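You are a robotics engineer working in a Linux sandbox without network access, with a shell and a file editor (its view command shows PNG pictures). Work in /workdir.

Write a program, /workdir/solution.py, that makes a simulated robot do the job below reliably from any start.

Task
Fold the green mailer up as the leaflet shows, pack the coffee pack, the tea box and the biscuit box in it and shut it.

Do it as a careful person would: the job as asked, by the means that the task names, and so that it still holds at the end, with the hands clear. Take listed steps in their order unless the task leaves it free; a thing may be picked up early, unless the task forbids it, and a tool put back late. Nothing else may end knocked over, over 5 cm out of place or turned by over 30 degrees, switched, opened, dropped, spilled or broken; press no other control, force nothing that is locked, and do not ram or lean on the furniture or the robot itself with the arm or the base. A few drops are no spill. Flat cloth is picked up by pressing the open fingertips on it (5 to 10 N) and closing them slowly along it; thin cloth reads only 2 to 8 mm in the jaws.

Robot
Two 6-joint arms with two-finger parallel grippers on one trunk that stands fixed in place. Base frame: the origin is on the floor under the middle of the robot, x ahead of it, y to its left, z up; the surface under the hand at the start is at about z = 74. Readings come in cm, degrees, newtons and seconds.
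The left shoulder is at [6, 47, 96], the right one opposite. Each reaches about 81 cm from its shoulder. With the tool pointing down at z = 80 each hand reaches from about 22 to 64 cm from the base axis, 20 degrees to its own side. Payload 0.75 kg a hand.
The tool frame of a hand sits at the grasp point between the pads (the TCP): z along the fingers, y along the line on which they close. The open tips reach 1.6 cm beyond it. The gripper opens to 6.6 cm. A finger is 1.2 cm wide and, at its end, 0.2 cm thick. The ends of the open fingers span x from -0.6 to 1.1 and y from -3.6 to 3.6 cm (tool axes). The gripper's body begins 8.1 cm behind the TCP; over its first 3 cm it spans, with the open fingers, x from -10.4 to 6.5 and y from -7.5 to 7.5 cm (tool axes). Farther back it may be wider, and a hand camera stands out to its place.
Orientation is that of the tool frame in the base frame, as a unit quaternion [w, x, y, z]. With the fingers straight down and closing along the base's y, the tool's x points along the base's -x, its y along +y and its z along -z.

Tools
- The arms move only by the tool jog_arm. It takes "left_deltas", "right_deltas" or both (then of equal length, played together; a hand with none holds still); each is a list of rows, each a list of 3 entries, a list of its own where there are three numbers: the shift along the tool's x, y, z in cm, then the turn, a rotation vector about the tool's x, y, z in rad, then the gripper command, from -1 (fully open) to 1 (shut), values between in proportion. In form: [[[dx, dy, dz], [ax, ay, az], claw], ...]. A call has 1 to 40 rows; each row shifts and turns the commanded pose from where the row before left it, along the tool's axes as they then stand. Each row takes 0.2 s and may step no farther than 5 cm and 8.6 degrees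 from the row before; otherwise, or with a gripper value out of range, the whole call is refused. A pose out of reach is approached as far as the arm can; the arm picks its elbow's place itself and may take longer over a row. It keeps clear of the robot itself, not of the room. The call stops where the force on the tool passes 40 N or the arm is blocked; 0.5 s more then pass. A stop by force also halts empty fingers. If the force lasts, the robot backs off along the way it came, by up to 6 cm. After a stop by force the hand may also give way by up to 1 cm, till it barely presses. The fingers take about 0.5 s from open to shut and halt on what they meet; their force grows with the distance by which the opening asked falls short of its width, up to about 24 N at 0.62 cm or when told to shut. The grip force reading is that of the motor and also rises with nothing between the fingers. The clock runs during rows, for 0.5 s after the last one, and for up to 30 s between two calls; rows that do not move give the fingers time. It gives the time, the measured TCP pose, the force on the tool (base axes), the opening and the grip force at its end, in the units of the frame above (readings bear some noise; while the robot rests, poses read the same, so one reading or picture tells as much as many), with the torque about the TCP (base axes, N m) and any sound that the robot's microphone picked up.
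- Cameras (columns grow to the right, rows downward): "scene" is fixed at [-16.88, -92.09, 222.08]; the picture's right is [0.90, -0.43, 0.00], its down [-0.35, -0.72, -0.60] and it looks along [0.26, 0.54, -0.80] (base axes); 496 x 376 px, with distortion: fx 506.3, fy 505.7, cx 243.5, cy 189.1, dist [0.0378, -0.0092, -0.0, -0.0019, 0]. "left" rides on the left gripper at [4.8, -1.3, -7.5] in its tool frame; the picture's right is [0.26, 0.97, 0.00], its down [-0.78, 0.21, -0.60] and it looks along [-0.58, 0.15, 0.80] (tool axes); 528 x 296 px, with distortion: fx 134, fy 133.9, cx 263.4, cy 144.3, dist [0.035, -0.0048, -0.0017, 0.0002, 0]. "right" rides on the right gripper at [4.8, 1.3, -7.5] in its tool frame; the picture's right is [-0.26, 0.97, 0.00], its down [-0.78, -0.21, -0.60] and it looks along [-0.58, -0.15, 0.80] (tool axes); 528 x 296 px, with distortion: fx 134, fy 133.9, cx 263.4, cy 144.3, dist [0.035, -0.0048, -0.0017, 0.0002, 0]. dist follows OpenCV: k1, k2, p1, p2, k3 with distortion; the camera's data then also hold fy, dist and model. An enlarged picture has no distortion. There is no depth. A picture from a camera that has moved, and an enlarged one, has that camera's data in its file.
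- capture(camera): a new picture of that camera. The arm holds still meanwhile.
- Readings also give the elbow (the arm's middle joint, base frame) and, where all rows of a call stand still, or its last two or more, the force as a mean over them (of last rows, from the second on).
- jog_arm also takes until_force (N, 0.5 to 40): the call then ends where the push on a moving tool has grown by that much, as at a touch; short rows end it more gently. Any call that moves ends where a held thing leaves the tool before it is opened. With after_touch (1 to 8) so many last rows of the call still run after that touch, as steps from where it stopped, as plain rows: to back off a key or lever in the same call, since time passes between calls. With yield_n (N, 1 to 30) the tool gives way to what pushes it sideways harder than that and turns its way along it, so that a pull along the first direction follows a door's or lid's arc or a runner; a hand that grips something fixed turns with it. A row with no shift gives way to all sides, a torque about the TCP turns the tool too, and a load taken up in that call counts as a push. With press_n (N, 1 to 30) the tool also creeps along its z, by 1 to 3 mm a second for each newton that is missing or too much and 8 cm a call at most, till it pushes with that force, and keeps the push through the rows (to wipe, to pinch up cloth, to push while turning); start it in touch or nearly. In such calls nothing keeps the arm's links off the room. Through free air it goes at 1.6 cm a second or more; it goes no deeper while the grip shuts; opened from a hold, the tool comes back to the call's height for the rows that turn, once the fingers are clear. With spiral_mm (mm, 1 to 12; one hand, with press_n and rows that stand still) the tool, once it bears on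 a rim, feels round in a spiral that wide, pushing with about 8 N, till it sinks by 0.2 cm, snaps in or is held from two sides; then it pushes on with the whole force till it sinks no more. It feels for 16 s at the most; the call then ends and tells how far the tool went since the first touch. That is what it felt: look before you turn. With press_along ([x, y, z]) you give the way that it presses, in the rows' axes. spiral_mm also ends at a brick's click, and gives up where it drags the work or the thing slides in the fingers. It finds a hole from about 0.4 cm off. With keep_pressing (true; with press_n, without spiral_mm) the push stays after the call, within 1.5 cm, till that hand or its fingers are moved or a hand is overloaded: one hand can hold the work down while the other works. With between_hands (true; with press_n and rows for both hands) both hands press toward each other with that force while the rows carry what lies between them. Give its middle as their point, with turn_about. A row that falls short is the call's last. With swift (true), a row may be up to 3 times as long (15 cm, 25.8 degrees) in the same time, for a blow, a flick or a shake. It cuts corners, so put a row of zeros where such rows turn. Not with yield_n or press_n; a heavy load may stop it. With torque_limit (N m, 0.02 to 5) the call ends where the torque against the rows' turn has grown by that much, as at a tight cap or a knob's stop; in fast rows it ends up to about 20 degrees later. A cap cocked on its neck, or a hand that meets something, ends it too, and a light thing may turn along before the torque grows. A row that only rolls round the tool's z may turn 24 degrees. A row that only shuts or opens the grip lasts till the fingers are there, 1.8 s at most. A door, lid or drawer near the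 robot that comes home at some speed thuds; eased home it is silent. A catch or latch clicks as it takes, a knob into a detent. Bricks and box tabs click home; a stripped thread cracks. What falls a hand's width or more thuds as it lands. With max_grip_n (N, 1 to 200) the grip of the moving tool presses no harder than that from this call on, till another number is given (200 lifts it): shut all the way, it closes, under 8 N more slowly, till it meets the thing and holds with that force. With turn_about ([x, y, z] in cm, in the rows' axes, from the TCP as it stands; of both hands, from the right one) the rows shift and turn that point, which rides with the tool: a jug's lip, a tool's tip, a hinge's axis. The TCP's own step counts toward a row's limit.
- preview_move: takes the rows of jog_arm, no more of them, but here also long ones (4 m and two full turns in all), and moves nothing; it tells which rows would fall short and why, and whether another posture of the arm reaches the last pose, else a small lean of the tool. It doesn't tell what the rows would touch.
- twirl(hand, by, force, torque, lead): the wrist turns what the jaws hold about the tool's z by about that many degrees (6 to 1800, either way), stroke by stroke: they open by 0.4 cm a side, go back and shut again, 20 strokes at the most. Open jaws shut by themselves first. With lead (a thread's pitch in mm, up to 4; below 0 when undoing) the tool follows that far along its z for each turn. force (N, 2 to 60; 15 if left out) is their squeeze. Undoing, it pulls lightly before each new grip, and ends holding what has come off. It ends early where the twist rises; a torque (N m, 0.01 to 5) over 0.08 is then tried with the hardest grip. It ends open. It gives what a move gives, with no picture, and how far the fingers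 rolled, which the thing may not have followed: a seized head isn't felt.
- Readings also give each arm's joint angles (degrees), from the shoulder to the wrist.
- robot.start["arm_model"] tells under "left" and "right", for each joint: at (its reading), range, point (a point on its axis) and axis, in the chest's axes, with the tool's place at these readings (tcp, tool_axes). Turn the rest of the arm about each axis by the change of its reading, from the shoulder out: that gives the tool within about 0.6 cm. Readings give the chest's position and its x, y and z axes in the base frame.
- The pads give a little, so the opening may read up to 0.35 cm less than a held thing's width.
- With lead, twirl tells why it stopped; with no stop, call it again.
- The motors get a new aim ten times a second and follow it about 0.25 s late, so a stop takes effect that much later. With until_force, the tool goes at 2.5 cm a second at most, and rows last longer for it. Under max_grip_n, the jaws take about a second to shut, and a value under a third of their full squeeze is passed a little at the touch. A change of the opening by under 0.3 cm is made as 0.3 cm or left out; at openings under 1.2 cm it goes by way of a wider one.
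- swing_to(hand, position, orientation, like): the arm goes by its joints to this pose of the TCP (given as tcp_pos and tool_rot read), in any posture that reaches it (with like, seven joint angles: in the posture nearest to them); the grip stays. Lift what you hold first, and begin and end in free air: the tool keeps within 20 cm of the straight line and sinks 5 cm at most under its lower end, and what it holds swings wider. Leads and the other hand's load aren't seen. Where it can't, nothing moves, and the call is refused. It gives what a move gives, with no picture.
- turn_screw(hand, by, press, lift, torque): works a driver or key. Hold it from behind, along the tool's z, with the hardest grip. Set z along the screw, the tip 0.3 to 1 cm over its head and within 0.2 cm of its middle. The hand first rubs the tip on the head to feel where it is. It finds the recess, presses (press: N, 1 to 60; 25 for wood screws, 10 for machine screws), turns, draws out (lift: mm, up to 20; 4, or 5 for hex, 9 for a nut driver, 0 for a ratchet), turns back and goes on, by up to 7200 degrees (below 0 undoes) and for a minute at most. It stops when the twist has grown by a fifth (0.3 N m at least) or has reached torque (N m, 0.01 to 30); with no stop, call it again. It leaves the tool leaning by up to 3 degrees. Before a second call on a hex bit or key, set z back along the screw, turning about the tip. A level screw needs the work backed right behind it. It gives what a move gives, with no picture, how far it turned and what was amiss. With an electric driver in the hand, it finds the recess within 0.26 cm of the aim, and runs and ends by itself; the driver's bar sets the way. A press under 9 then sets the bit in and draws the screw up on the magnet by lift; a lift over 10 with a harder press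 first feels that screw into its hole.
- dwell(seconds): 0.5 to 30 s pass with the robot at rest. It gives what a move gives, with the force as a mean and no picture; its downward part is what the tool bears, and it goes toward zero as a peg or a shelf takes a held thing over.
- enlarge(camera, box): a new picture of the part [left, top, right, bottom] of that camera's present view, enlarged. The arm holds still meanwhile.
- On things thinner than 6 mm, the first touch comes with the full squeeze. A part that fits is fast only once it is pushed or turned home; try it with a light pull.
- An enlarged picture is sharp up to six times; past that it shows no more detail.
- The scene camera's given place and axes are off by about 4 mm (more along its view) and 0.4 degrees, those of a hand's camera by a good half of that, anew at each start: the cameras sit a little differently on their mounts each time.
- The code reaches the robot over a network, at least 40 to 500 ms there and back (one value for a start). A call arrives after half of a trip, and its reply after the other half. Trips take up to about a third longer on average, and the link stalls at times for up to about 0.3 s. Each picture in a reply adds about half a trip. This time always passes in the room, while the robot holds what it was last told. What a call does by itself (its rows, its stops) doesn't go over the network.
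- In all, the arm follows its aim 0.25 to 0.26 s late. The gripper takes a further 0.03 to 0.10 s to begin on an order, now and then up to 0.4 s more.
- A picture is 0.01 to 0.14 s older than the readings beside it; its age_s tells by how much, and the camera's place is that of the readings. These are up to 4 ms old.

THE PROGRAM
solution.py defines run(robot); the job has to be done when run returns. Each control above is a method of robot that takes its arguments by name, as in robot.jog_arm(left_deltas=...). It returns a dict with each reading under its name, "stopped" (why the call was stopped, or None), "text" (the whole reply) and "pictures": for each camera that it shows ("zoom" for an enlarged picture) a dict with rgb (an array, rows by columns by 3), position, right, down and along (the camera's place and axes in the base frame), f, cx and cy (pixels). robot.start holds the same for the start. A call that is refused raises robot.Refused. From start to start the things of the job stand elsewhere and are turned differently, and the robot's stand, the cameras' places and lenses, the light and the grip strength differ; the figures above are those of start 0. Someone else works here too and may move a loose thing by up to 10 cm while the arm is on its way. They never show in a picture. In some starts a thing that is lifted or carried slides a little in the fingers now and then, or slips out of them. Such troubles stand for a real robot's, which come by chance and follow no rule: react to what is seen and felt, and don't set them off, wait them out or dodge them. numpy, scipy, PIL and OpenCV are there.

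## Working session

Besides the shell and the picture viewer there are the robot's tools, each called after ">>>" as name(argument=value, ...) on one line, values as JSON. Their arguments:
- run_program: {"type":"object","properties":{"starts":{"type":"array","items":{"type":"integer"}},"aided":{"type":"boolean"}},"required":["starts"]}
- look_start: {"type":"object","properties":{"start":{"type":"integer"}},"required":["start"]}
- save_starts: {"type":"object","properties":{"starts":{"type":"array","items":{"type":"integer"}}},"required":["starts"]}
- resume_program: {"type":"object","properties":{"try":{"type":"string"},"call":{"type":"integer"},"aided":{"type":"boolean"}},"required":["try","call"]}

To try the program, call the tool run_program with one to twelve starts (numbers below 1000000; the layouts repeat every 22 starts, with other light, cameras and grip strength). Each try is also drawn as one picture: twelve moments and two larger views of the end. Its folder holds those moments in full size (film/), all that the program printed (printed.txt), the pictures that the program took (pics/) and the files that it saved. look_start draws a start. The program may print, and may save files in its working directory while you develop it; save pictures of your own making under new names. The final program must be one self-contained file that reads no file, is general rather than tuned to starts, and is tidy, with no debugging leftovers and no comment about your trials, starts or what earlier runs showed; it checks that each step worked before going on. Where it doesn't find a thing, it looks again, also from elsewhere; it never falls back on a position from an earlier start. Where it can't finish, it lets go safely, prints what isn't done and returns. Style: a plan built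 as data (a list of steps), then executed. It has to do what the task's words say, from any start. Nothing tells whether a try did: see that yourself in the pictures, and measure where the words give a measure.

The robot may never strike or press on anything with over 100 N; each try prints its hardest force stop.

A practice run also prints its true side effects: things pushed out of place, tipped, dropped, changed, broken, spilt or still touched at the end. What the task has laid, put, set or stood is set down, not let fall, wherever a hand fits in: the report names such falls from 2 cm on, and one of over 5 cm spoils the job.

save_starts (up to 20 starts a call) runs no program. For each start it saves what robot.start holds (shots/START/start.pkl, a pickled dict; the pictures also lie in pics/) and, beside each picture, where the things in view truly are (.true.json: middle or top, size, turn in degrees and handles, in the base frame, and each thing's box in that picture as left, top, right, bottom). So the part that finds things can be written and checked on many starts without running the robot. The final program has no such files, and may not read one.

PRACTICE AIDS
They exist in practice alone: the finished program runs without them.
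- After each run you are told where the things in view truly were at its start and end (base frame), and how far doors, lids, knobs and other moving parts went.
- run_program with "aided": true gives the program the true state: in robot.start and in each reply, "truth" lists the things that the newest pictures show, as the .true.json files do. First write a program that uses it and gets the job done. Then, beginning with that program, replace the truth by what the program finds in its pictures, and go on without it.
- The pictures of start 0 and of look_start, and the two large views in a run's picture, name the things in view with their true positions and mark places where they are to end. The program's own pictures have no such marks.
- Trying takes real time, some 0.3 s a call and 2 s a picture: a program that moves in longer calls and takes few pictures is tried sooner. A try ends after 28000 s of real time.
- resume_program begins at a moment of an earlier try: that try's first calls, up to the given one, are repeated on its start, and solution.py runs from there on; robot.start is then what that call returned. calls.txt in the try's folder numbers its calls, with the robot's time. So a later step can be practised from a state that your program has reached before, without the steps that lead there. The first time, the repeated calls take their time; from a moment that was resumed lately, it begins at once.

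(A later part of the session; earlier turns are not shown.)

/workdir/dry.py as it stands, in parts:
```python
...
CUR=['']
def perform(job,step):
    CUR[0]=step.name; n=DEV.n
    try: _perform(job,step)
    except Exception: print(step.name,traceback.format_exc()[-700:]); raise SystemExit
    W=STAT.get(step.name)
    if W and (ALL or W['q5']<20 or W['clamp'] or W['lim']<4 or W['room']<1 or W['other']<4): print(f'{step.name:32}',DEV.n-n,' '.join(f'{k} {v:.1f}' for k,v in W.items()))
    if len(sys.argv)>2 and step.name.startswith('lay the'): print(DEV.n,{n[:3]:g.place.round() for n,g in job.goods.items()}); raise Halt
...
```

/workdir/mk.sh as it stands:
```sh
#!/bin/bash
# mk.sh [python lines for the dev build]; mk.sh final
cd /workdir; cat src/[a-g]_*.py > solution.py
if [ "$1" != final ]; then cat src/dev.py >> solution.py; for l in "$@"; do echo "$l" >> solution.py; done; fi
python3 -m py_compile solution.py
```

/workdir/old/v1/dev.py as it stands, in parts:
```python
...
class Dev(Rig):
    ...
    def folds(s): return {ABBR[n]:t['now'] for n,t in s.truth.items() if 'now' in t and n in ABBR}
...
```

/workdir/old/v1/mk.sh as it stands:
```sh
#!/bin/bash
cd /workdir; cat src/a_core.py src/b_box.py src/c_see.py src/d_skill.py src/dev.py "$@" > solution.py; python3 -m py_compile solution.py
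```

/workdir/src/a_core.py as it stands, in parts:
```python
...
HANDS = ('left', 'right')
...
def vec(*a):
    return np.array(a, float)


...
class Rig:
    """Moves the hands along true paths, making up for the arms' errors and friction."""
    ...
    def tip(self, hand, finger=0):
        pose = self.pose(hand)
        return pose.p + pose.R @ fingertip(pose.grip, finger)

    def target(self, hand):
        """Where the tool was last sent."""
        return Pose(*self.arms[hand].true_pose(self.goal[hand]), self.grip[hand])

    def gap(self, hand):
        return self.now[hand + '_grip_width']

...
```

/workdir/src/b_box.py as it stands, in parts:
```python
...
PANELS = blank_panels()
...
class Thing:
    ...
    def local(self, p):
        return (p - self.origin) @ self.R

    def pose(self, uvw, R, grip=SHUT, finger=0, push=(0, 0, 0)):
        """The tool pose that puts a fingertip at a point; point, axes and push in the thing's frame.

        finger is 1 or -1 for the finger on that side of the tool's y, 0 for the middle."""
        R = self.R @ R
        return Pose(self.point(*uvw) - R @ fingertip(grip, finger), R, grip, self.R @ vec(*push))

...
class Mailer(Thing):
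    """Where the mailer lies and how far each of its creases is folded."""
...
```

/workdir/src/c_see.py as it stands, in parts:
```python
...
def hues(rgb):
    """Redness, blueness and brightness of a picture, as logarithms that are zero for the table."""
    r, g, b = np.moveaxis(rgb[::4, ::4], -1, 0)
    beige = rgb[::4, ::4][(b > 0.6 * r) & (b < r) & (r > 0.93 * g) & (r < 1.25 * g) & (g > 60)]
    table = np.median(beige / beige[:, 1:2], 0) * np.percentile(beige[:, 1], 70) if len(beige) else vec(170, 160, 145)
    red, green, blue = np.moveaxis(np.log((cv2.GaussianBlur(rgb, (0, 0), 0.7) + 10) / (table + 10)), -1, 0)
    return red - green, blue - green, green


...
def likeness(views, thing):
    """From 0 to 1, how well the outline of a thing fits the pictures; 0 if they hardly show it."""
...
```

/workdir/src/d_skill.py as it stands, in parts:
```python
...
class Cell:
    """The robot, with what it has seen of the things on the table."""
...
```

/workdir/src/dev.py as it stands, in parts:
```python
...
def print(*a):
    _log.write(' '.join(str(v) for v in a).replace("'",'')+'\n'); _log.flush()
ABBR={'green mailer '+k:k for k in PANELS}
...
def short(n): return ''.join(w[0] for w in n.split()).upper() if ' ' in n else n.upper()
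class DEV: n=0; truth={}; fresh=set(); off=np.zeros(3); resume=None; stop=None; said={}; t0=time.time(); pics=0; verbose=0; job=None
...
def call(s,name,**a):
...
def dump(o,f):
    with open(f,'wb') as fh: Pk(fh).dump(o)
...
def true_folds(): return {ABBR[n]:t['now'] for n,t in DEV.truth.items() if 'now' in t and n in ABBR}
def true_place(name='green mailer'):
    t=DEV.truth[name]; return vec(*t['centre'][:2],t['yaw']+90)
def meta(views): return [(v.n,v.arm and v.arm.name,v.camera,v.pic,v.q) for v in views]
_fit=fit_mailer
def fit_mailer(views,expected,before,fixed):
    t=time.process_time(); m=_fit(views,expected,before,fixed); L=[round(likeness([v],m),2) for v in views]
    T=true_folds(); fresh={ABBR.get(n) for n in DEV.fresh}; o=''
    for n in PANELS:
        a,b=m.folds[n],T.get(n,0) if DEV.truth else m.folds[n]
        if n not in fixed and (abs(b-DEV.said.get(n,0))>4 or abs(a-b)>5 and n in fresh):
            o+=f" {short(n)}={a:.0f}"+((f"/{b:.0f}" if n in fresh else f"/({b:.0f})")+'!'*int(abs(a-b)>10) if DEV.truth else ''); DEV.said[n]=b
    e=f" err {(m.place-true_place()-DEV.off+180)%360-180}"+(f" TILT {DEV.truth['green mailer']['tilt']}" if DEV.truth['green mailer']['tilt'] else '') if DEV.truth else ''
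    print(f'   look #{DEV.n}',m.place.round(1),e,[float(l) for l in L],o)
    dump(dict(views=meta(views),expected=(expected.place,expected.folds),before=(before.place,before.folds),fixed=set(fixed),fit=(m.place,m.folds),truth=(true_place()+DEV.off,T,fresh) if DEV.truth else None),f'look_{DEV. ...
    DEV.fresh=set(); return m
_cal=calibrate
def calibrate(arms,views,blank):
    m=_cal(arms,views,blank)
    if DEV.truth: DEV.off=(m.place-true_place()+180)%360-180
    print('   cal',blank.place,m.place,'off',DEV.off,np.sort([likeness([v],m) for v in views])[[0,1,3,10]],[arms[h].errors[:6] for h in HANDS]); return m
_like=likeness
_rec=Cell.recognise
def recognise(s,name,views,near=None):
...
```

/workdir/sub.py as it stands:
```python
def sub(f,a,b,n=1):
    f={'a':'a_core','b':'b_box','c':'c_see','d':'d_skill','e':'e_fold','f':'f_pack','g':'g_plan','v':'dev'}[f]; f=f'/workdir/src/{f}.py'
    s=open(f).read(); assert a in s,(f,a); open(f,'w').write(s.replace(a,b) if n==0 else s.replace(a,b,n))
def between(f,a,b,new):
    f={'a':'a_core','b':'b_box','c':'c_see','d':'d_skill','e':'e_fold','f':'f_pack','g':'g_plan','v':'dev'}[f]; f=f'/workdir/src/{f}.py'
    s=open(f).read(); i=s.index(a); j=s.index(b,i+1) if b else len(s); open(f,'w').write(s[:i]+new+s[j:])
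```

```bash
cd /workdir && for r in 031 034 035; do echo "=== $r"; cut -c1-200 runs/${r}_start5/log.txt | head -24; done; tail -n 45 runs/034_start5/solution.py | cut -c1-240
```

```text
=== 031
[43.95 -1.65 -2.3 ]
 #183 r tip=[-6.11 -3.99  3.78] goal=[-6.15 -4.    3.75] F=[-6. -5.  3.] w=0.19
clamped #184 t=418 {'LOW': '(0.0)', 'LWT': '(0.7)', 'LIW': '(0.1)', 'LFE': 87.3, 'LBE': 85.6, 'FW': 89.5, 'BW': 64.6, 'LID': -0.4} [43.8, -1.4, 74.2] -2.0 0
 #185 r tip=[-5.93 -4.    3.93] goal=[-6.15 -4.    3.75] F=[ 4.  6. -3.] w=0.19
    l  M=[41.8, -0.9] -12 FW=89 RFE=82 RBE=91 BW=66 LFE=87
    place [ 42.15  -1.26 -12.08]
[ 42.05  -1.35 -12.3 ]
MARK clamped call 187
 #189 l tip=[-0.07 24.47  0.19] goal=[-0.   24.32  0.05] F=[ 2. -2.  6.] w=3.27
 #190 l tip=[-0.14 23.24 -0.06] goal=[-0.   23.52  0.05] F=[-3.  5.  2.] w=3.34
 #191 l tip=[-0.15 21.88  4.43] goal=[ 0.   21.98  4.37] F=[-1.  4. -4.] w=3.34
bite #192 t=432 {'LOW': 12.2, 'LWT': 11.1, 'LIW': 10.3, 'LFE': 87.3, 'LBE': 85.6, 'FW': 89.1, 'BW': 65.6, 'LID': '(-0.4)'} [41.8, -1.0, 74.2] -12.0 1
19.5,4.4 #194 t=434 {'LOW': 15.1, 'LWT': 16.1, 'LIW': 14.4, 'LFE': 87.3, 'LBE': 85.6, 'FW': 89.1, 'BW': 65.8, 'LID': '(-0.4)'} [41.8, -1.1, 74.2] -13.0 1
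16,7 #196 t=436 {'LOW': 38.0, 'LWT': 23.7, 'LIW': 8.0, 'LFE': 87.3, 'LBE': 85.5, 'FW': 89.3, 'BW': '(65.8)', 'LID': '(-0.4)'} [41.8, -1.1, 74.2] -12.0 1
12,9.3 #198 t=437 {'LOW': 68.8, 'LWT': 19.3, 'LIW': 5.5, 'LFE': 87.9, 'LBE': 85.5, 'FW': 89.1, 'BW': '(65.8)', 'LID': '(-0.4)'} [41.8, -1.1, 74.2] -12.0 1
8.5,10 #200 t=439 {'LOW': 89.5, 'LWT': 18.2, 'LIW': 4.9, 'LFE': 89.5, 'LBE': 90.7, 'FW': 88.9, 'BW': '(65.8)', 'LID': '(-0.4)'} [41.8, -1.0, 74.2] -12.0 1
6.2,8.8 #202 t=440 {'LOW': 90.4, 'LWT': 43.1, 'LIW': 12.6, 'LFE': 90.1, 'LBE': 97.5, 'FW': 88.8, 'BW': 65.9, 'LID': '(-0.4)'} [41.9, -1.2, 74.3] -13.0 1
5.2,6.4 #204 t=442 {'LOW': 90.5, 'LWT': 37.8, 'LIW': 55.2, 'LFE': 92.7, 'LBE': 96.4, 'FW': 88.7, 'BW': 65.9, 'LID': -0.4} [41.9, -1.2, 74.3] -13.0 1
5.5,5.0 #206 t=444 {'LOW': 90.5, 'LWT': 23.9, 'LIW': 83.0, 'LFE': 92.9, 'LBE': 93.2, 'FW': 88.6, 'BW': 65.8, 'LID': -0.4} [41.9, -1.2, 74.3] -13.0 1
rest #209 t=455 {'LOW': 51.4, 'LWT': 21.0, 'LIW': 50.9, 'LFE': 87.4, 'LBE': 85.7, 'FW': 88.8, 'BW': '(66.8)', 'LID': '(-0.4)'} [41.8, -1.1, 74.3] -12.0 1
MARK sweep call 209
=== 034
    l  M=[30.5, -2.2] 6
    r  M=[30.5, -2.2] 6
    place [30.73 -2.43  5.33]
 #59 r tip=[ 19.64 -15.6   -0.07] goal=[ 19.8  -15.45   0.05] F=[-6. -2.  4.] w=6.57
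 #60 r tip=[ 19.62 -14.68  -0.08] goal=[ 19.8  -14.65   0.05] F=[ -8. -14.   4.] w=6.61
 #61 r tip=[ 19.64 -12.93   3.82] goal=[ 19.8  -13.05   4.02] F=[ 1. -8. -0.] w=6.61
    l  M=[30.5, -2.0] 6 RW=19
    r  M=[30.5, -2.0] 6
    place [30.72 -2.53  5.93]
134 #77 t=170 {'BW': '(45.7)', 'LID': 5.1, 'RW': 25.3, 'LBE': 0.1, 'RBE': 0.0} [30.4, -2.1, 74.2] 5.0 0
MARK fork134 call 78
 #80 l tip=[2.63 3.12 4.23] goal=[2.68 3.   4.03] F=[1. 0. 3.] w=0.0
on #81 t=179 {'BW': 133.5, 'LID': 1.6, 'RW': 21.1, 'LBE': 0.0, 'RBE': 0.0} [30.3, -2.2, 74.1] 5.0 0
 #82 l tip=[2.49 3.16 3.61] goal=[2.3  3.   3.65] F=[ 4. -4. 11.] w=0.0
140 #83 t=181 {'BW': 138.4, 'LID': 1.3, 'RW': 21.0, 'LBE': -3.8, 'RBE': -3.8} [30.3, -2.2, 74.1] 5.0 0
 #84 l tip=[2.23 3.25 3.18] goal=[2.01 3.   3.3 ] F=[ 3. -1. 16.] w=0.0
145 #85 t=183 {'BW': 143.5, 'LID': 1.3, 'RW': 21.0, 'LBE': -13.2, 'RBE': -13.2} [30.3, -2.1, 74.1] 5.0 0
 #86 l tip=[2.   3.23 2.88] goal=[1.85 3.   3.08] F=[ 5. -7. 21.] w=0.0
148 #87 t=184 {'BW': 147.4, 'LID': 1.3, 'RW': 21.0, 'LBE': -23.4, 'RBE': -23.4} [30.2, -2.1, 74.1] 5.0 0
held #89 t=200 {'BW': 160.3, 'LID': -10.5, 'RW': 21.0, 'LBE': -71.9, 'RBE': -71.9} [30.1, -1.9, 74.1] 5.0 0
back #95 t=216 {'BW': '(94.6)', 'LID': '(1.1)', 'RW': 15.7, 'LBE': -39.7, 'RBE': -39.7} [29.5, -2.1, 74.2] 5.0 0
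    l  M=[29.5, -2.1] 5 RW=16 LBE=-40 RBE=-40
    r  M=[29.5, -2.1] 5
    place [29.91 -2.41  4.42]
=== 035
 #84 l tip=[2.13 3.26 2.93] goal=[1.75 3.   2.92] F=[ 4. -3. 26.] w=0.0
150 #85 t=188 {'BW': 145.0, 'LID': 1.1, 'RW': 21.0, 'LBE': -17.4, 'RBE': -17.4} [30.2, -2.1, 74.1] 5.0 0
held #87 t=194 {'BW': 154.0, 'LID': -1.5, 'RW': 21.0, 'LBE': -48.9, 'RBE': -48.9} [30.2, -2.1, 74.1] 5.0 0
 #87 l tip=[1.73 3.24 2.37] goal=[1.75 3.   2.92] F=[ 4. -8. 20.] w=0.0
held #89 t=207 {'BW': 160.3, 'LID': -10.5, 'RW': 20.9, 'LBE': -72.2, 'RBE': -72.2} [30.2, -2.1, 74.1] 5.0 0
 #89 l tip=[1.46 3.34 1.91] goal=[1.75 3.   2.92] F=[ 4. -8. 19.] w=0.0
back #91 t=214 {'BW': '(160.3)', 'LID': 0.2, 'RW': 20.9, 'LBE': -40.4, 'RBE': -40.4} [30.2, -2.1, 74.2] 5.0 0
    l  M=[30.2, -2.1] 5 RW=21 LBE=-40 RBE=-40
    r  M=[30.2, -2.1] 5
    place [30.48 -2.49  4.75]
 #96 l tip=[-1.17 13.79  0.46] goal=[-1.   13.5   0.35] F=[-1.  7. 17.] w=0.0
 #96 r tip=[ -1.06 -13.77   0.46] goal=[ -1.   -13.5    0.35] F=[-0. -0. 12.] w=0.0
 #97 l tip=[-1.31 13.42  0.41] goal=[-1.   13.5   0.35] F=[-11.   4.  12.] w=0.0
 #97 r tip=[ -1.46 -13.46   0.47] goal=[ -1.   -13.5    0.35] F=[-11.  -6.  12.] w=0.0
    l  M=[41.5, -3.5] 16 LW=1 RW=18 LID=2
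    r  M=[41.5, -3.5] 16
    place [44.3  -2.32  3.99]
MARK bw call 100
 #104 r tip=[-13.32   5.71   0.15] goal=[-13.35   6.     0.05] F=[1. 1. 5.] w=3.31
 #105 r tip=[-10.73   4.84   0.17] goal=[-12.55   6.     0.05] F=[-4. -7.  3.] w=3.31
 #106 r tip=[-9.69  4.79  3.94] goal=[-11.05   6.     4.26] F=[-1. -2. -4.] w=3.31
bite #107 t=246 {'FW': 0.0, 'LFE': 1.3, 'RFE': 0.7, 'BW': 96.5} [41.3, -0.3, 74.1] 15.0 0
90 #109 t=249 {'FW': 0.0, 'LFE': 1.3, 'RFE': '(0.7)', 'BW': 96.5} [41.3, -0.3, 74.1] 15.0 0
134 #111 t=252 {'FW': 0.0, 'LFE': 1.2, 'RFE': '(0.7)', 'BW': 95.0} [42.6, -0.7, 74.1] 21.0 0
    hold(x,m,'left',19.8,5,lean(90,20))
    poke(x,m,'right',(19.8,-9.18),-90,5.37)
    release(x,'left'); m=x.see(m)
    hold(x,m,'left',-2.5,6,lean(90,30))
    K=lambda *a:fork(m,*a)
    x.move({'right':[K(0,-16,5),K(0,-16,1),K(0,-16)]},rest=1)
    x.move({'right':K(0)},step=1,rest=1)
    N=['back wall','lid','right wing','left back ear','right back ear']
    def go(a,b): x.move({'right':[K(t) for t in np.linspace(a,b,int(abs(a-b)/8)+2)[1:]]},rest=1)
    go(0,92); x.call('dwell',seconds=6); go(92,45)
    release(x,'left',10); hold(x,m,'left',3,19.5,lean(90,40))
    go(45,134); look(x,'134',N)
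    release(x,'left',12)
    x.mark('fork134',m=m.place)
    x.move({'left':bwpress(m,134,dw=8)},by_joints=True)
    x.move({'left':[bwpress(m,134,dw=1),bwpress(m,134)]},step=1.5,rest=1); x.st(m,'left'); look(x,'on',N)
    for th,f in ((140,10),(145,20),(148,F)):
        x.move({'left':bwpress(m,th,f),'right':K(th-8)},step=.5,rest=1); x.st(m,'left'); look(x,th,N)
    x.call('dwell',seconds=15); look(x,'held',N)
    x.move({'left':[bwpress(m,140),bwpress(m,134,dw=2),bwpress(m,134,dw=4,v=20)],'right':K(134)})
    hold(x,m,'left',3,19.5,lean(90,40))
    go(134,78); x.move({'right':[K(78,-19)]}); look(x,'back',N)
    release(x,'left',10); return x.see(m)
def front(x,m,F=30):
    N=['front wall','left front ear','right front ear','back wall']
    hold(x,m,'left',1.5,13,lean(90,45),F=26)
    def E(th,r,*a,v=None,F=0,**k):
        P=arc(m,'right',(-6.15,np.interp(th,[50,110],[6,2.8])),180,1)(th,r,*a,grip=0,**k)
        return P._replace(push=P.push-F*Z)
    bite(x,m,'right',E,6.3,5,1); look(x,'bite',N,'right')
    x.move({'right':[E(45,5.6,0,1),E(55,5.2),E(70,5),E(80,5),E(90,5)]},step=0.6,rest=1); look(x,'90',N,'right')
    x.move({'right':[E(t,5,back=.2) for t in (100,110,120,134)]},step=0.6,rest=1); look(x,'134',N,'right'); x.st(m,'right',1)
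    for th,f in ((140,10),(145,20),(148,F)):
        x.move({'right':E(th,5,back=.2,F=f)},step=.5,rest=1); x.st(m,'right',1); look(x,th,N,'right')
    x.call('dwell',seconds=15); look(x,'held',N)
    x.move({'right':[E(t,5) for t in (138,120,100,78)]+[E(78,5,dw=8)]}); look(x,'back',N,'right')
    release(x,'left',10); return x.see(m)
def main(x):
    m=Mailer(*x.load('/workdir/runs/012_start5/state_drag.pkl')['m'])
    m=ups(x,x.see(m))
    assert m.folds['back wall']>60
    m=drag(x,m,(44.5,-3,0),v=13.5,u=-1,F=8); m=x.see(m)
    x.mark('bw',m=m.place)
    m=front(x,m)
    x.mark('fw',m=m.place); look(x,'end',EARS)
```

```bash
cd /workdir && for r in 040 041 045; do echo "=== $r"; cut -c1-210 runs/${r}_start5/log.txt | head -28; done; grep -n -A24 "^def ear" runs/040_start5/solution.py | cut -c1-240
```

```text
=== 040
 #139 l tip=[-5.98  4.12  3.88] goal=[-6.15  4.    3.75] F=[-5.  6.  3.] w=0.19
    r  M=[41.9, -1.4] 12 FW=89
    place [42.14 -1.77 11.27]
right back ear 90 #145 t=317 {'LBE': '(-39.6)', 'RBE': 71.2, 'LFE': 0.2, 'RFE': 0.1, 'FW': 89.0, 'BW': 89.3, 'LID': '(0.3)'} [41.8, -1.3, 74.2] 12.0 0
right back ear top #148 t=330 {'LBE': '(-39.6)', 'RBE': 142.4, 'LFE': 0.2, 'RFE': 0.1, 'FW': 88.0, 'BW': 82.5, 'LID': 0.3} [41.9, -1.3, 74.3] 13.0 1
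right back ear rest #150 t=333 {'LBE': '(-39.6)', 'RBE': 84.2, 'LFE': 0.2, 'RFE': 0.1, 'FW': 87.7, 'BW': 83.2, 'LID': '(0.3)'} [41.9, -1.3, 74.4] 12.0 2
right front ear 90 #153 t=343 {'LBE': '(-37.9)', 'RBE': 84.1, 'LFE': 0.2, 'RFE': 74.8, 'FW': 87.1, 'BW': 83.8, 'LID': '(0.3)'} [42.1, -1.1, 74.4] 14.0 2
right front ear top #156 t=356 {'LBE': '(-37.9)', 'RBE': 84.1, 'LFE': 0.2, 'RFE': 158.4, 'FW': 86.7, 'BW': 83.9, 'LID': '(0.3)'} [41.9, -1.4, 74.4] 12.0 3
right front ear rest #158 t=359 {'LBE': '(-37.9)', 'RBE': 84.1, 'LFE': 0.2, 'RFE': 94.4, 'FW': 86.5, 'BW': 84.1, 'LID': '(0.3)'} [41.9, -1.4, 74.5] 12.0 3
free #162 t=368 {'LBE': '(-37.9)', 'RBE': 84.1, 'LFE': '(0.2)', 'RFE': 94.4, 'FW': 76.5, 'BW': 85.3, 'LID': 0.4} [41.9, -1.4, 74.1] 12.0 0
 #166 r tip=[-6.07 -4.13  3.83] goal=[-6.15 -4.    3.75] F=[-7. -3.  1.] w=0.19
    l  M=[41.9, -1.8] -12 RFE=94 RBE=84 BW=86
    place [ 42.17  -2.25 -11.88]
left back ear 90 #172 t=388 {'LBE': 72.5, 'RBE': 84.0, 'LFE': 0.2, 'RFE': 94.3, 'FW': 89.2, 'BW': 88.1, 'LID': '(0.3)'} [41.9, -1.8, 74.2] -12.0 0
left back ear top #175 t=401 {'LBE': 145.2, 'RBE': 84.0, 'LFE': 0.2, 'RFE': 94.3, 'FW': 88.1, 'BW': 78.8, 'LID': 0.2} [42.0, -1.9, 74.3] -13.0 1
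left back ear rest #177 t=404 {'LBE': 86.4, 'RBE': 84.0, 'LFE': 0.2, 'RFE': 94.3, 'FW': 88.0, 'BW': 78.8, 'LID': '(0.2)'} [41.9, -1.9, 74.3] -12.0 1
left front ear 90 #180 t=414 {'LBE': 86.4, 'RBE': 84.0, 'LFE': 75.4, 'RFE': 94.3, 'FW': 87.6, 'BW': 79.1, 'LID': '(0.2)'} [42.1, -2.1, 74.4] -14.0 2
left front ear top #183 t=427 {'LBE': 86.4, 'RBE': 84.0, 'LFE': 156.6, 'RFE': 94.3, 'FW': 87.2, 'BW': 79.3, 'LID': '(0.2)'} [41.9, -1.9, 74.4] -12.0 2
left front ear rest #185 t=430 {'LBE': 86.4, 'RBE': 84.0, 'LFE': 93.3, 'RFE': 94.3, 'FW': 87.1, 'BW': 79.4, 'LID': '(0.2)'} [41.9, -1.8, 74.4] -12.0 2
MARK ears call 185
end #186 t=430 {'LBE': 86.4, 'RBE': 84.0, 'LFE': 93.3, 'RFE': 94.3, 'FW': 87.1, 'BW': 79.4, 'LID': '(0.2)'} [41.9, -1.8, 74.4] -12.0 2
    l  M=[41.9, -1.8] -12 TILT=3 FW=87 BW=79 LFE=93
    place [ 42.32  -2.22 -11.36]
 #190 l tip=[-0.1  24.58 -0.11] goal=[ 0.   24.32  0.05] F=[1. 1. 6.] w=3.31
 #191 l tip=[-0.03 23.18 -0.11] goal=[ 0.   23.52  0.05] F=[-2.  6.  2.] w=3.34
 #192 l tip=[-0.09 21.64  4.1 ] goal=[ 0.   21.98  4.37] F=[-1.  5. -3.] w=3.34
bite #193 t=444 {'LOW': 11.9, 'LWT': 11.6, 'LIW': 10.8, 'LFE': 93.3, 'LBE': 86.3, 'FW': 86.9, 'BW': 79.4, 'LID': '(0.2)'} [41.9, -1.9, 74.4] -12.0 2
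up #195 t=448 {'LOW': 90.5, 'LWT': 20.0, 'LIW': 6.3, 'LFE': 93.3, 'LBE': 90.5, 'FW': 87.1, 'BW': '(79.4)', 'LID': 0.2} [41.9, -1.9, 74.4] -12.0 2
=== 041
(5.8, 6.6) gap 5.59 0.5 #203 t=467 {'LOW': 89.8, 'LWT': 66.6, 'LIW': 30.5, 'LFE': 93.3, 'LBE': 89.5, 'FW': 87.9, 'BW': 82.9, 'LID': '(-0.7)'} [42.0, -2.0, 74.5] -12.0 2
(5.6, 4.6) gap 5.09 0.2 #205 t=469 {'LOW': 90.0, 'LWT': 81.4, 'LIW': 39.5, 'LFE': 93.3, 'LBE': 89.6, 'FW': 87.9, 'BW': 83.9, 'LID': '(-0.7)'} [42.0, -2.0, 74.5] -12.0 2
(5.9, 2.9) gap 4.64 0.2 #207 t=471 {'LOW': 90.0, 'LWT': 90.3, 'LIW': 46.6, 'LFE': 93.3, 'LBE': 89.6, 'FW': 87.9, 'BW': 84.5, 'LID': '(-0.7)'} [42.0, -2.0, 74.5] -12.0 2
(6.8, 1.8) gap 3.8 0.7 #209 t=474 {'LOW': 89.9, 'LWT': 96.1, 'LIW': 54.5, 'LFE': 92.6, 'LBE': 89.6, 'FW': 87.8, 'BW': 85.5, 'LID': '(-0.7)'} [42.0, -2.0, 74.5] -12.0 2
(7.7, 1.4) gap 2.74 2.7 #211 t=475 {'LOW': 90.1, 'LWT': 98.5, 'LIW': 61.0, 'LFE': 92.0, 'LBE': 89.7, 'FW': 88.9, 'BW': 85.9, 'LID': '(-0.7)'} [42.0, -2.0, 74.6] -12.0 3
(8.6, 1.3) gap 1.9 1.3 #214 t=478 {'LOW': 89.1, 'LWT': 78.2, 'LIW': 91.3, 'LFE': 89.5, 'LBE': 89.4, 'FW': 88.5, 'BW': 86.0, 'LID': '(-0.7)'} [41.9, -1.8, 74.6] -12.0 2
(9.9, 1.3) gap 0.84 31.4 #216 t=480 {'LOW': 90.0, 'LWT': 71.6, 'LIW': 108.6, 'LFE': 89.6, 'LBE': 89.6, 'FW': 88.3, 'BW': 86.2, 'LID': '(-0.7)'} [41.9, -1.8, 74.6] -11.0 1
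held gap 0.84 31.4 #218 t=484 {'LOW': 90.0, 'LWT': 71.4, 'LIW': 108.8, 'LFE': 89.6, 'LBE': 89.6, 'FW': 88.3, 'BW': 86.2, 'LID': '(-0.7)'} [41.9, -1.8, 74.7] -11.0 1
MARK squeeze call 218
open #220 t=485 {'LOW': 88.0, 'LWT': 69.4, 'LIW': 86.1, 'LFE': 89.4, 'LBE': 89.3, 'FW': 87.4, 'BW': 86.1, 'LID': '(-0.7)'} [41.9, -1.8, 74.5] -12.0 2
up #222 t=487 {'LOW': 50.9, 'LWT': 54.7, 'LIW': 61.5, 'LFE': 89.0, 'LBE': 86.4, 'FW': 87.2, 'BW': 86.1, 'LID': '(-0.7)'} [41.9, -1.8, 74.5] -12.0 2
MARK rolled call 222
=== 045
 #203 l tip=[-2.44  9.21  2.08] goal=[-2.6   9.65  1.6 ] F=[ 2. -5.  3.] w=1.82
8.6 gap 1.82 25.6 #204 t=471 {'LOW': 89.6, 'LWT': 75.2, 'LIW': 95.3, 'LFE': 89.6, 'LBE': 89.5, 'FW': 89.7, 'BW': 85.8, 'LID': '(-0.7)'} [41.9, -2.1, 74.1] -13.0 0
 #205 l tip=[-2.36  9.68  2.15] goal=[-2.6 10.   1.6] F=[  9. -10.  -0.] w=0.84
shut gap 0.84 30.4 #206 t=473 {'LOW': 89.9, 'LWT': 71.2, 'LIW': 108.9, 'LFE': 89.6, 'LBE': 89.6, 'FW': 88.1, 'BW': 86.0, 'LID': '(-0.7)'} [41.9, -2.0, 74.2] -12.0 0
  TEXT 208 ['heard: click, click']
 #208 l tip=[-2.93  9.77  1.07] goal=[-2.6 10.   1.6] F=[ 6. -8. 22.] w=0.91
down gap 0.91 8.1 #209 t=477 {'LOW': 89.7, 'LWT': 81.6, 'LIW': 98.8, 'LFE': 89.5, 'LBE': 89.5, 'FW': 88.7, 'BW': 87.6, 'LID': '(-0.7)'} [41.8, -1.9, 74.2] -12.0 0
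 #211 l tip=[-2.31 10.22  9.95] goal=[-2.6 10.  10. ] F=[-2.  1. -4.] w=3.0
up gap 3.0 0.0 #212 t=482 {'LOW': 89.6, 'LWT': 81.4, 'LIW': 97.8, 'LFE': 89.5, 'LBE': 89.5, 'FW': 88.8, 'BW': 88.2, 'LID': '(-0.7)'} [41.7, -1.7, 74.1] -11.0 0
 #214 l tip=[-1.92  9.78  7.87] goal=[-2.   9.7  8. ] F=[ 2. -1.  2.] w=0.0
 #215 l tip=[-2.18  9.84  6.44] goal=[-2.   9.7  6.7] F=[-1.  0. 15.] w=0.0
seat 10 #216 t=489 {'LOW': 90.4, 'LWT': 86.2, 'LIW': 93.1, 'LFE': 90.0, 'LBE': 90.0, 'FW': 89.1, 'BW': 88.2, 'LID': '(-0.5)'} [41.7, -1.8, 74.1] -11.0 0
 #217 l tip=[-2.15  9.87  6.42] goal=[-2.   9.7  6.7] F=[ 5. -5. 30.] w=0.0
seat 25 #218 t=491 {'LOW': 90.4, 'LWT': 90.4, 'LIW': 90.0, 'LFE': 90.0, 'LBE': 90.0, 'FW': 89.1, 'BW': 88.2, 'LID': '(-0.5)'} [41.7, -1.8, 74.1] -11.0 0
seated #220 t=494 {'LOW': 89.6, 'LWT': 89.5, 'LIW': 89.8, 'LFE': 89.5, 'LBE': 89.5, 'FW': 89.5, 'BW': '(88.2)', 'LID': -0.5} [41.7, -1.8, 74.1] -11.0 0
MARK left call 220
free #225 t=507 {'LBE': '(89.5)', 'RBE': '(83.8)', 'LFE': '(89.5)', 'RFE': '(94.1)', 'FW': '(89.5)', 'BW': '(88.2)', 'LID': '(-0.5)'} [41.7, -1.8, 74.1] -11.0 0
 #228 l tip=[-5.92  4.29  3.63] goal=[-6.15  4.    3.75] F=[-7.  5.  1.] w=0.19
    r  M=[41.7, -1.6] 12 LFE=90 FW=90 LIW=90 LWT=90 LOW=90 LBE=90 BW=88
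    place [41.92 -1.9  11.73]
 #234 r tip=[ -0.04 -24.75  -0.03] goal=[  0.   -24.32   0.05] F=[ 2. -3. 10.] w=3.27
 #235 r tip=[  0.01 -23.63  -0.06] goal=[  0.   -23.52   0.05] F=[-5. -7.  9.] w=3.34
 #236 r tip=[ -0.38 -21.69   4.08] goal=[ -0.   -21.98   4.37] F=[ 1. -3. -4.] w=3.34
bite #237 t=531 {'ROW': 13.6, 'RWT': 11.1, 'RIW': 10.3, 'RFE': 94.1, 'RBE': 83.8, 'FW': 89.8, 'BW': '(88.4)', 'LID': '(-0.4)'} [41.7, -1.5, 74.1] 13.0 0
up #239 t=535 {'ROW': 90.5, 'RWT': 7.8, 'RIW': -1.2, 'RFE': 94.1, 'RBE': 91.2, 'FW': 91.2, 'BW': '(88.4)', 'LID': '(-0.4)'} [41.8, -1.4, 74.4] 13.0 2
  STOP 240 stopped in row 9 (right hand): the force on the tool passed its limit at 40 N (the reading
.py", line 694, in run
    try: main(Dev(robot))
745:def earpose(m,h,end,phi,r=4.6,hh=3.2,gap=0.8,dw=0):
746-    """end: -1 front, 1 back"""
747-    s=SIDE[h]; a=m.folds['front wall' if end<0 else 'back wall']
748-    up,inw=vec(end*cos(a),0,sin(a)),vec(-end*sin(a),0,cos(a))
749-    e,n=s*Y*cos(phi)+inw*sin(phi),inw*cos(phi)-s*Y*sin(phi)
750-    if end>0: hh=np.interp(phi,[0,50],[2.0,hh]); r=np.interp(phi,[-70,-30,20],[7,5,r]); gap=np.interp(phi,[-70,-30],[0,gap])
751-    tip=vec(end*6.15,s*10,.15)+up*hh+e*r-n*gap
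752-    K=FRONT_KEYS if end<0 else BACK_KEYS
753-    R=mirrored(h,tilt(*[np.interp(phi,K[:,0],K[:,i]) for i in (1,2,3)]))
754-    return m.pose(tip-R[:,2]*dw,R)
755-FRONT_KEYS=np.array([(-20,-3,12,105),(60,-5,17,105),(100,-8,16,90),(130,-4,14,90),(160,-2,14,90)])
756-BACK_KEYS=np.array([(-60,-17,55,-35),(-20,-16,54,-30),(30,-16,53,-18),(100,-15,53,0),(130,-19,51,13),(160,-28,48,25)])
757-def tilt(tu,tv,roll):
758-    """wrist displaced toward (tu,tv) degrees; roll = azimuth to which the block points when upright"""
759-    return turn_by([-tv,tu,0])@turn(Z,roll)@DOWN
760-def e2(s,t): return vec(0,s*cos(t),sin(t))
761-def chain(h): return [h+' outer wall',h+' wall top',h+' inner wall',h+' front ear',h+' back ear','front wall','back wall','lid']
762-def rollpose(m,h,lo,up,u=-1.5,tu=0):
763-    """lo, up: (v,w) of the outer and of the inner fingertip, v given for the left side"""
764-    s=SIDE[h]; d=vec(*up)-vec(*lo); gap=min(np.linalg.norm(d)-0.2,6.6); ln=np.degrees(np.arctan2(d[1],-d[0]))
765-    R=mirrored(h,turn(Y,tu)@lean(90,ln,-90))
766-    return m.pose((u,s*lo[0],lo[1]),R,grip_for(gap),s)
767-
768-EARS=['left back ear','right back ear','left front ear','right front ear','front wall','back wall','lid']
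769:def ear(x,m,h,end,top=152,wait=10,**k):
770-    o=OTHER[h]; name=h+(' front ear' if end<0 else ' back ear')
771-    a=m.folds[name]; P=lambda p,**kk: earpose(m,h,end,p,**{**k,**kk})
772-    s=P(a-25,dw=4); x.move({h:s._replace(p=s.p+Z*4)},by_joints=True)
773-    x.move({h:[s,P(a-25)]+[P(p) for p in np.arange(a-8,90,10)]},step=1.5,rest=1)
774-    look(x,name+' 90',EARS,h)
775-    x.move({h:[P(p) for p in np.linspace(95,top,7)]},step=1.5,rest=1)
776-    x.call('dwell',seconds=wait)
777-    look(x,name+' top',EARS,h)
778-    s=P(80); x.move({h:[P(p) for p in np.linspace(top-10,80,7)]+[s._replace(p=s.p+Z*7)]},step=1.5,rest=1)
779-    look(x,name+' rest',EARS,h)
780-def clamp_pose(m,h,grip=SHUT,vh=4,w=3.6,ln=30,fw=90,dw=0):
781-    R=turn(Y,fw-90)@mirrored(h,lean(90,ln,180)); up=vec(-cos(fw),0,sin(fw))
782-    return m.pose(vec(-6.15,SIDE[h]*vh,.15)+up*w-R[:,2]*dw,R,grip)
783-def clamp(x,m,h):
784-    a=m.folds['front wall']; g=grip_for(3.5)
785-    x.move({h:clamp_pose(m,h,g,fw=(a+90)/2,dw=9)},by_joints=True)
786-    x.move({h:[clamp_pose(m,h,g,fw=(a+90)/2)]},step=1.5,rest=1)
787-    x.move({h:[clamp_pose(m,h,grip_for(2),fw=85),clamp_pose(m,h,grip_for(1),fw=88),clamp_pose(m,h,SHUT)]},step=.5,rest=3)
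788-    x.st(m,h); return m.but({'front wall':90})
789-def unclamp(x,m,h):
790-    g=grip_for(3.5)
791-    x.move({h:[clamp_pose(m,h,g)]},rest=3)
792-    x.move({h:[clamp_pose(m,h,g,fw=84),clamp_pose(m,h,g,fw=84,dw=9)]},step=2)
793-def carry(x,m,h,to):
```

```bash
cd /workdir && python3 - <<'E'
from sub import *
sub('v','''    return r
Rig.call=call''','''    if getattr(DEV,'spy',0) and name in('jog_arm','dwell','swing_to'):
        n=DEV.n; call(s,'capture',camera='scene'); T=true_folds(); S=DEV.__dict__.get('spied',{}); DEV.spied=S
        o=' '.join(f'{short(k)}={v:.0f}' for k,v in T.items() if abs(v-S.get(k,0))>=2); S.update({k:v for k,v in T.items() if abs(v-S.get(k,0))>=2})
        hs=[h for h in HANDS if h+'_deltas' in a]; B=DEV.job.box; t=DEV.truth['green mailer']
        print(f'    #{n}',name[:3],*[f"{h[0]} {B.local(s.tip(h)).round(1)} d{((s.pose(h).p-s.target(h).p)@B.R).round(1)} F{(vec(*r[h+'_ft_force'])@B.R).round()} g{s.gap(h)}" for h in hs],'|',o,'M',(true_place()+DEV.off-B.place).round(1),t['tilt'] or '')
    return r
Rig.call=call''')
sub('v','''def perform(job,step):
''','''def perform(job,step):
    DEV.spy=any(step.name.startswith(n) for n in getattr(DEV,'watch',()))
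''')
E
cat > rs.sh <<'E'
#!/bin/bash
# rs.sh run call [python lines]
cd /workdir; r=$(ls -d runs/$1*); n=$(printf %03d $2); shift; shift
./mk.sh "DEV.resume='/workdir/$r/state_$n.pkl'" "$@"
E
cat > lg.sh <<'E'
#!/bin/bash
cd /workdir; for r in $(ls -d runs/[0-9]* | tail -n ${1:-1}); do echo "== $r"; cut -c1-${2:-200} $r/log.txt; done
E
chmod +x rs.sh lg.sh; ./rs.sh 061 264 "DEV.watch=['fold']" "DEV.stop='fold the right front'"
```

```text
(no output)
```

>>> resume_program(try="061_start5", call=264, aided=true)

```text
start 5: the program ran to its end; ended at 638 s after 33 calls; force stops 0; side effects: welcome front is still touched; picture: runs/062_start5/film.png
truly, at the start (base frame, cm): green mailer middle [28.8, 5.4, 74.1], turned -80.0 degrees; coffee pack middle [33.4, 35.1, 75.6], turned -163.0 degrees; green mailer inside top [29.2, 5.5, 74.3], turned -80.0 degrees; tea box middle [45.6, 30.5, 75.5], turned -164.0 degrees; biscuit box middle [27.5, -37.1, 75.3], turned -123.0 degrees; green mailer right outer wall middle [31.1, -7.9, 74.1], turned to 0.0 degrees (shut 90.0, open 0.0); green mailer right back ear middle [40.0, -5.6, 74.1], turned to 0.0 degrees (shut 90.0, open 0.0); green mailer right wall top middle [31.7, -11.3, 74.1], turned to 0.0 degrees (shut 90.0, open 0.0); green mailer right inner wall middle [32.3, -14.7, 74.1], turned to 0.0 degrees (shut 90.0, open 0.0); green mailer right front ear middle [22.0, -8.7, 74.1], turned to -0.0 degrees (shut 90.0, open 0.0); green mailer back wall middle [38.0, 7.0, 74.1], turned to -0.0 degrees (shut 90.0, open 0.0); green mailer right lid wing middle [49.1, -2.8, 74.1], turned to 0.0 degrees (shut 90.0, open 0.0); green mailer front wall middle [19.7, 3.9, 74.1], turned to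 0.0 degrees (shut 90.0, open 0.0); green mailer left back ear middle [35.7, 19.5, 74.1], turned to 0.0 degrees (shut 90.0, open 0.0); green mailer lid middle [47.0, 8.5, 74.1], turned to -0.0 degrees (shut 90.0, open 0.0); green mailer left inner wall middle [25.4, 25.5, 74.1], turned to 0.0 degrees (shut 90.0, open 0.0)
truly, at the end (base frame, cm): green mailer middle [42.0, -0.6, 74.2], turned -73.0 degrees; coffee pack middle [31.6, 39.6, 75.6], turned -89.0 degrees; green mailer inside top [42.4, -0.5, 74.3], turned -73.0 degrees; tea box middle [45.6, 39.7, 75.5], turned -89.0 degrees; biscuit box middle [30.5, -38.7, 75.3], turned -89.0 degrees; green mailer front wall middle [36.1, -2.4, 77.3], turned to 89.9 degrees (shut 90.0, open 0.0); green mailer left front ear middle [32.5, 9.8, 77.2], turned to 0.2 degrees (shut 90.0, open 0.0); green mailer left outer wall middle [38.1, 12.3, 74.2], turned to 0.3 degrees (shut 90.0, open 0.0); green mailer left wall top middle [37.1, 15.6, 74.2], turned to 0.9 degrees (shut 90.0, open 0.0); green mailer back wall middle [49.4, 1.6, 76.9], turned to 59.8 degrees (shut 90.0, open 0.0); green mailer left back ear middle [46.0, 13.8, 76.6], turned to -8.2 degrees (shut 90.0, open 0.0); green mailer left inner wall middle [36.1, 18.9, 74.3], turned to 0.4 degrees (shut 90.0, open 0.0); green mailer right front ear middle [39.8, -14.6, 77.2], turned to 0.0 degrees (shut 90.0, open 0.0); green mailer right back ear middle [50.3, -9.4, 78.1], turned to 72.5 degrees (shut 90.0, open 0.0); green mailer lid middle [53.8, 2.9, 84.8], turned to 0.7 degrees (shut 90.0, open 0.0); green mailer right outer wall middle [45.9, -13.6, 74.2], turned to 0.0 degrees (shut 90.0, open 0.0)
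truly, parts that move: green mailer right outer wall turns from 90 (shut) to 0 (open) degrees: 0 at the start, -0.1 to 0.5 on the way, 0 at the end; green mailer right back ear turns from 90 (shut) to 0 (open) degrees: 0 at the start, -72.9 to 123.5 on the way, 72.5 at the end; green mailer right wall top turns from 90 (shut) to 0 (open) degrees: 0 at the start, -0.4 to 0.6 on the way, 0.6 at the end; green mailer right inner wall turns from 90 (shut) to 0 (open) degrees: 0 at the start, 0 to 0.5 on the way, 0.2 at the end; green mailer right front ear turns from 90 (shut) to 0 (open) degrees: -0 at the start, -0 to -0 on the way, 0 at the end; green mailer back wall turns from 90 (shut) to 0 (open) degrees: -0 at the start, -0 to 160.5 on the way, 59.8 at the end; green mailer right lid wing turns from 90 (shut) to 0 (open) degrees: 0 at the start, 0 to 47.3 on the way, 12.3 at the end; green mailer front wall turns from 90 (shut) to 0 (open) degrees: 0 at the start, 0 to 127.8 on the way, 89.9 at the end
```

```bash
cd /workdir && ./lg.sh
```

```text
== runs/062_start5
[264] fold the right back ear in  t=582
    #265 jog r [-18.9 -40.1  32.5] d[ 0.2 -0.   0.1] F[5. 2. 2.] g0.0 | RBE=-41 BW=90 RW=21 FW=75 LBE=-41 M [ 0.2  0.1 -0.4] 
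    #267 jog l [-7.2  8.6 11.6] d[0.1 0.1 0.1] F[ 1. -1.  2.] g3.5 |  M [ 0.2  0.1 -0.4] 
    #270 jog l [-6.4  4.   3.7] d[ 0.1  0.  -0. ] F[-4.  5.  3.] g3.5 |  M [ 0.2  0.1 -0.4] 
    #272 jog l [-6.   4.   3.9] d[0.1 0.  0.2] F[-4.  5.  2.] g0.19 | FW=90 M [ 0.2  0.3 -0.4] 
    #274 jog l [-8.1  2.4  3.9] d[ 0.2 -0.   0.1] F[ 5. -6. -3.] g0.19 |  M [-1.1 -0.1 10.6] 
    #276 jog l [-6.   4.   3.9] d[ 0.2 -0.   0.1] F[ 2. -2. 10.] g0.19 |  M [ 0.3  0.2 -0.7] 
    #278 jog r [ -4.  -18.9  16.8] d[-0.   0.1 -0.2] F[-7. -2. -1.] g0.0 |  M [ 0.3  0.2 -0.7] 
   look #281 [42.2 -1.9 11.8]  err [-0.1  -0.11  0.5 ] [0.93, 0.85]  FW=86/89 LWT=15/1! LIW=-16/0! RBE=-124/-41! RWT=11/0! RIW=-10/0!
    #282 jog r [ 8.9 -6.9  8.2] d[0.1 0.3 0.1] F[-8. -2.  4.] g0.0 | BW=61 RW=6 FW=94 LID=-5 M [ 0.1  0.1 -0.5] 5
    #284 jog r [ 3.9 -6.   3.2] d[ 0.1  0.1 -0.3] F[2. 1. 1.] g0.0 | RBE=123 RW=12 FW=91 M [0.3 1.2 5.5] 
    #286 dwe |  M [0.3 1.1 5.5] 
    #288 jog r [  2.  -11.5  10.6] d[0.1 0.1 0. ] F[ 7.  2. -3.] g0.0 | RBE=72 M [0.3 1.1 4.5] 
    #290 jog r [ -3.9 -18.8  16.9] d[ 0.1  0.2 -0.1] F[-0. -0. -5.] g0.0 | LBE=-8 M [0.2 1.  4.5] 
   look #293 [44.6  0.1  8.9]  err [ 2.21  0.99 -7.37] [0.84, 0.8]  FW=69/90! BW=73/60! LID=2/-5 FLAP=-38/-1! LFE=6/0 LBE=-7/-8 LOW=5/0 LWT=10/1 LIW=-33/0! RFE=6/0 RBE=85/72! RW=90/12! RWT=14/1!
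   look #293 [44.2 -0.1 10.3]  err [ 1.79  0.85 -6.  ] [0.84, 0.8] 
    #294 jog r [-12.8 -15.6  32.3] d[ 0.1  0.2 -0.1] F[-0. -0. -4.] g0.0 | LID=1 M [0.2 1.  4.5] 
   look #297 [44.6 -0.3  9.2]  err [ 2.18  0.62 -7.06] [0.84, 0.84, 0.92, 0.84]  FW=63/90! BW=76/60! LID=-3/1 LFE=61/0! LBE=-15/-8 LOW=23/0! LWT=-127/1! LIW=-16/0! RFE=12/0! RBE=84/72!
   look #297 [44.9 -0.4  8.6]  err [ 2.52  0.49 -7.66] [0.84, 0.82, 0.93, 0.82] 
calls 297 pics 20 real 229 cpu 14
```

```bash
cd /workdir && python3 - <<'E'
from sub import *
between('v','_fit=fit_mailer','_cal=calibrate','''_fit=fit_mailer
_look=Cell.look
def look(s,*a):
    DEV.fresh=set(); DEV.looking=(s.holder,s.box,s.seen); _look(s,*a)
Cell.look=look
def fit_mailer(views,expected,before,fixed):
    T=true_folds(); fresh={ABBR.get(n) for n in DEV.fresh}; o=''
    if getattr(DEV,'cheat',0): m=Mailer(true_place()+DEV.off,{n:T[n] if n in fresh and n not in fixed else expected.folds[n] for n in PANELS})
    else: m=_fit(views,expected,before,fixed)
    L=[round(likeness([v],m),2) for v in views]
    for n in PANELS:
        a,b=m.folds[n],T.get(n,0) if DEV.truth else m.folds[n]
        if abs(b-DEV.said.get(n,0))>4 or abs(a-b)>5 and n in fresh:
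            o+=f" {short(n)}={a:.0f}"+((f"/{b:.0f}"*int(abs(a-b)>2) if n in fresh else f"/({b:.0f})")+'!'*int(abs(a-b)>10 and n in fresh) if DEV.truth else ''); DEV.said[n]=b
    e=f" err {(m.place-true_place()-DEV.off+180)%360-180}"*(not getattr(DEV,'cheat',0))+(f" TILT {DEV.truth['green mailer']['tilt']}" if DEV.truth['green mailer']['tilt'] else '') if DEV.truth else ''
    print(f'   look #{DEV.n}',m.place.round(1),e,[float(l) for l in L],o)
    dump(dict(step=DEV.step,holder=DEV.job.holder,goods=[(g.name,g.place,g.base) for g in DEV.job.goods.values()],views=meta(views),expected=(expected.place,expected.folds),before=(before.place,before.folds),seen=(DEV.job.seen.place,DEV.job.seen.folds),fixed=set(fixed),fit=(m.place,m.folds),truth=(true_place()+DEV.off,T,fresh) if DEV.truth else None),f'look_{DEV.n:03}.pkl')
    return m
''')
sub('v','''def perform(job,step):
''','''def perform(job,step):
    DEV.step=step.name
''')
E
./rs.sh 061 264 DEV.cheat=1
```

```text
(no output)
```

>>> resume_program(try="061_start5", call=264, aided=true)

```text
start 5: the program ran to its end; ended at 1759 s after 452 calls; force stops 0; side effects: none; picture: runs/063_start5/film.png
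truly, at the start (base frame, cm): green mailer middle [28.8, 5.4, 74.1], turned -80.0 degrees; coffee pack middle [33.4, 35.1, 75.6], turned -163.0 degrees; green mailer inside top [29.2, 5.5, 74.3], turned -80.0 degrees; tea box middle [45.6, 30.5, 75.5], turned -164.0 degrees; biscuit box middle [27.5, -37.1, 75.3], turned -123.0 degrees; green mailer right outer wall middle [31.1, -7.9, 74.1], turned to 0.0 degrees (shut 90.0, open 0.0); green mailer right back ear middle [40.0, -5.6, 74.1], turned to 0.0 degrees (shut 90.0, open 0.0); green mailer right wall top middle [31.7, -11.3, 74.1], turned to 0.0 degrees (shut 90.0, open 0.0); green mailer right inner wall middle [32.3, -14.7, 74.1], turned to 0.0 degrees (shut 90.0, open 0.0); green mailer right front ear middle [22.0, -8.7, 74.1], turned to -0.0 degrees (shut 90.0, open 0.0); green mailer back wall middle [38.0, 7.0, 74.1], turned to -0.0 degrees (shut 90.0, open 0.0); green mailer right lid wing middle [49.1, -2.8, 74.1], turned to 0.0 degrees (shut 90.0, open 0.0); green mailer front wall middle [19.7, 3.9, 74.1], turned to 0.0 degrees (shut 90.0, open 0.0); green mailer left back ear middle [35.7, 19.5, 74.1], turned to 0.0 degrees (shut 90.0, open 0.0); green mailer lid middle [47.0, 8.5, 74.1], turned to -0.0 degrees (shut 90.0, open 0.0); green mailer left inner wall middle [25.4, 25.5, 74.1], turned to 0.0 degrees (shut 90.0, open 0.0)
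truly, at the end (base frame, cm): green mailer middle [50.7, 0.9, 74.1], turned -95.0 degrees; coffee pack middle [51.9, 0.4, 78.7], turned 81.0 degrees; green mailer inside top [51.1, 0.9, 74.3], turned -95.0 degrees; tea box middle [52.5, 4.5, 75.8], turned 81.0 degrees; biscuit box middle [51.9, -2.9, 75.6], turned 85.0 degrees
truly, parts that move: green mailer right outer wall turns from 90 (shut) to 0 (open) degrees: 0 at the start, 0 to 2.1 on the way, 0.1 at the end; green mailer right back ear turns from 90 (shut) to 0 (open) degrees: 0 at the start, -40.6 to 148.2 on the way, 83.8 at the end; green mailer right wall top turns from 90 (shut) to 0 (open) degrees: 0 at the start, 0 to 24.5 on the way, 6.7 at the end; green mailer right inner wall turns from 90 (shut) to 0 (open) degrees: 0 at the start, 0 to 21 on the way, 16.7 at the end; green mailer right front ear turns from 90 (shut) to 0 (open) degrees: -0 at the start, -0 to 154 on the way, 86.3 at the end; green mailer back wall turns from 90 (shut) to 0 (open) degrees: -0 at the start, -0 to 90 on the way, 89.9 at the end; green mailer right lid wing turns from 90 (shut) to 0 (open) degrees: 0 at the start, -5 to 92 on the way, 51.5 at the end; green mailer front wall turns from 90 (shut) to 0 (open) degrees: 0 at the start, 0 to 91.2 on the way, 89.2 at the end
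```

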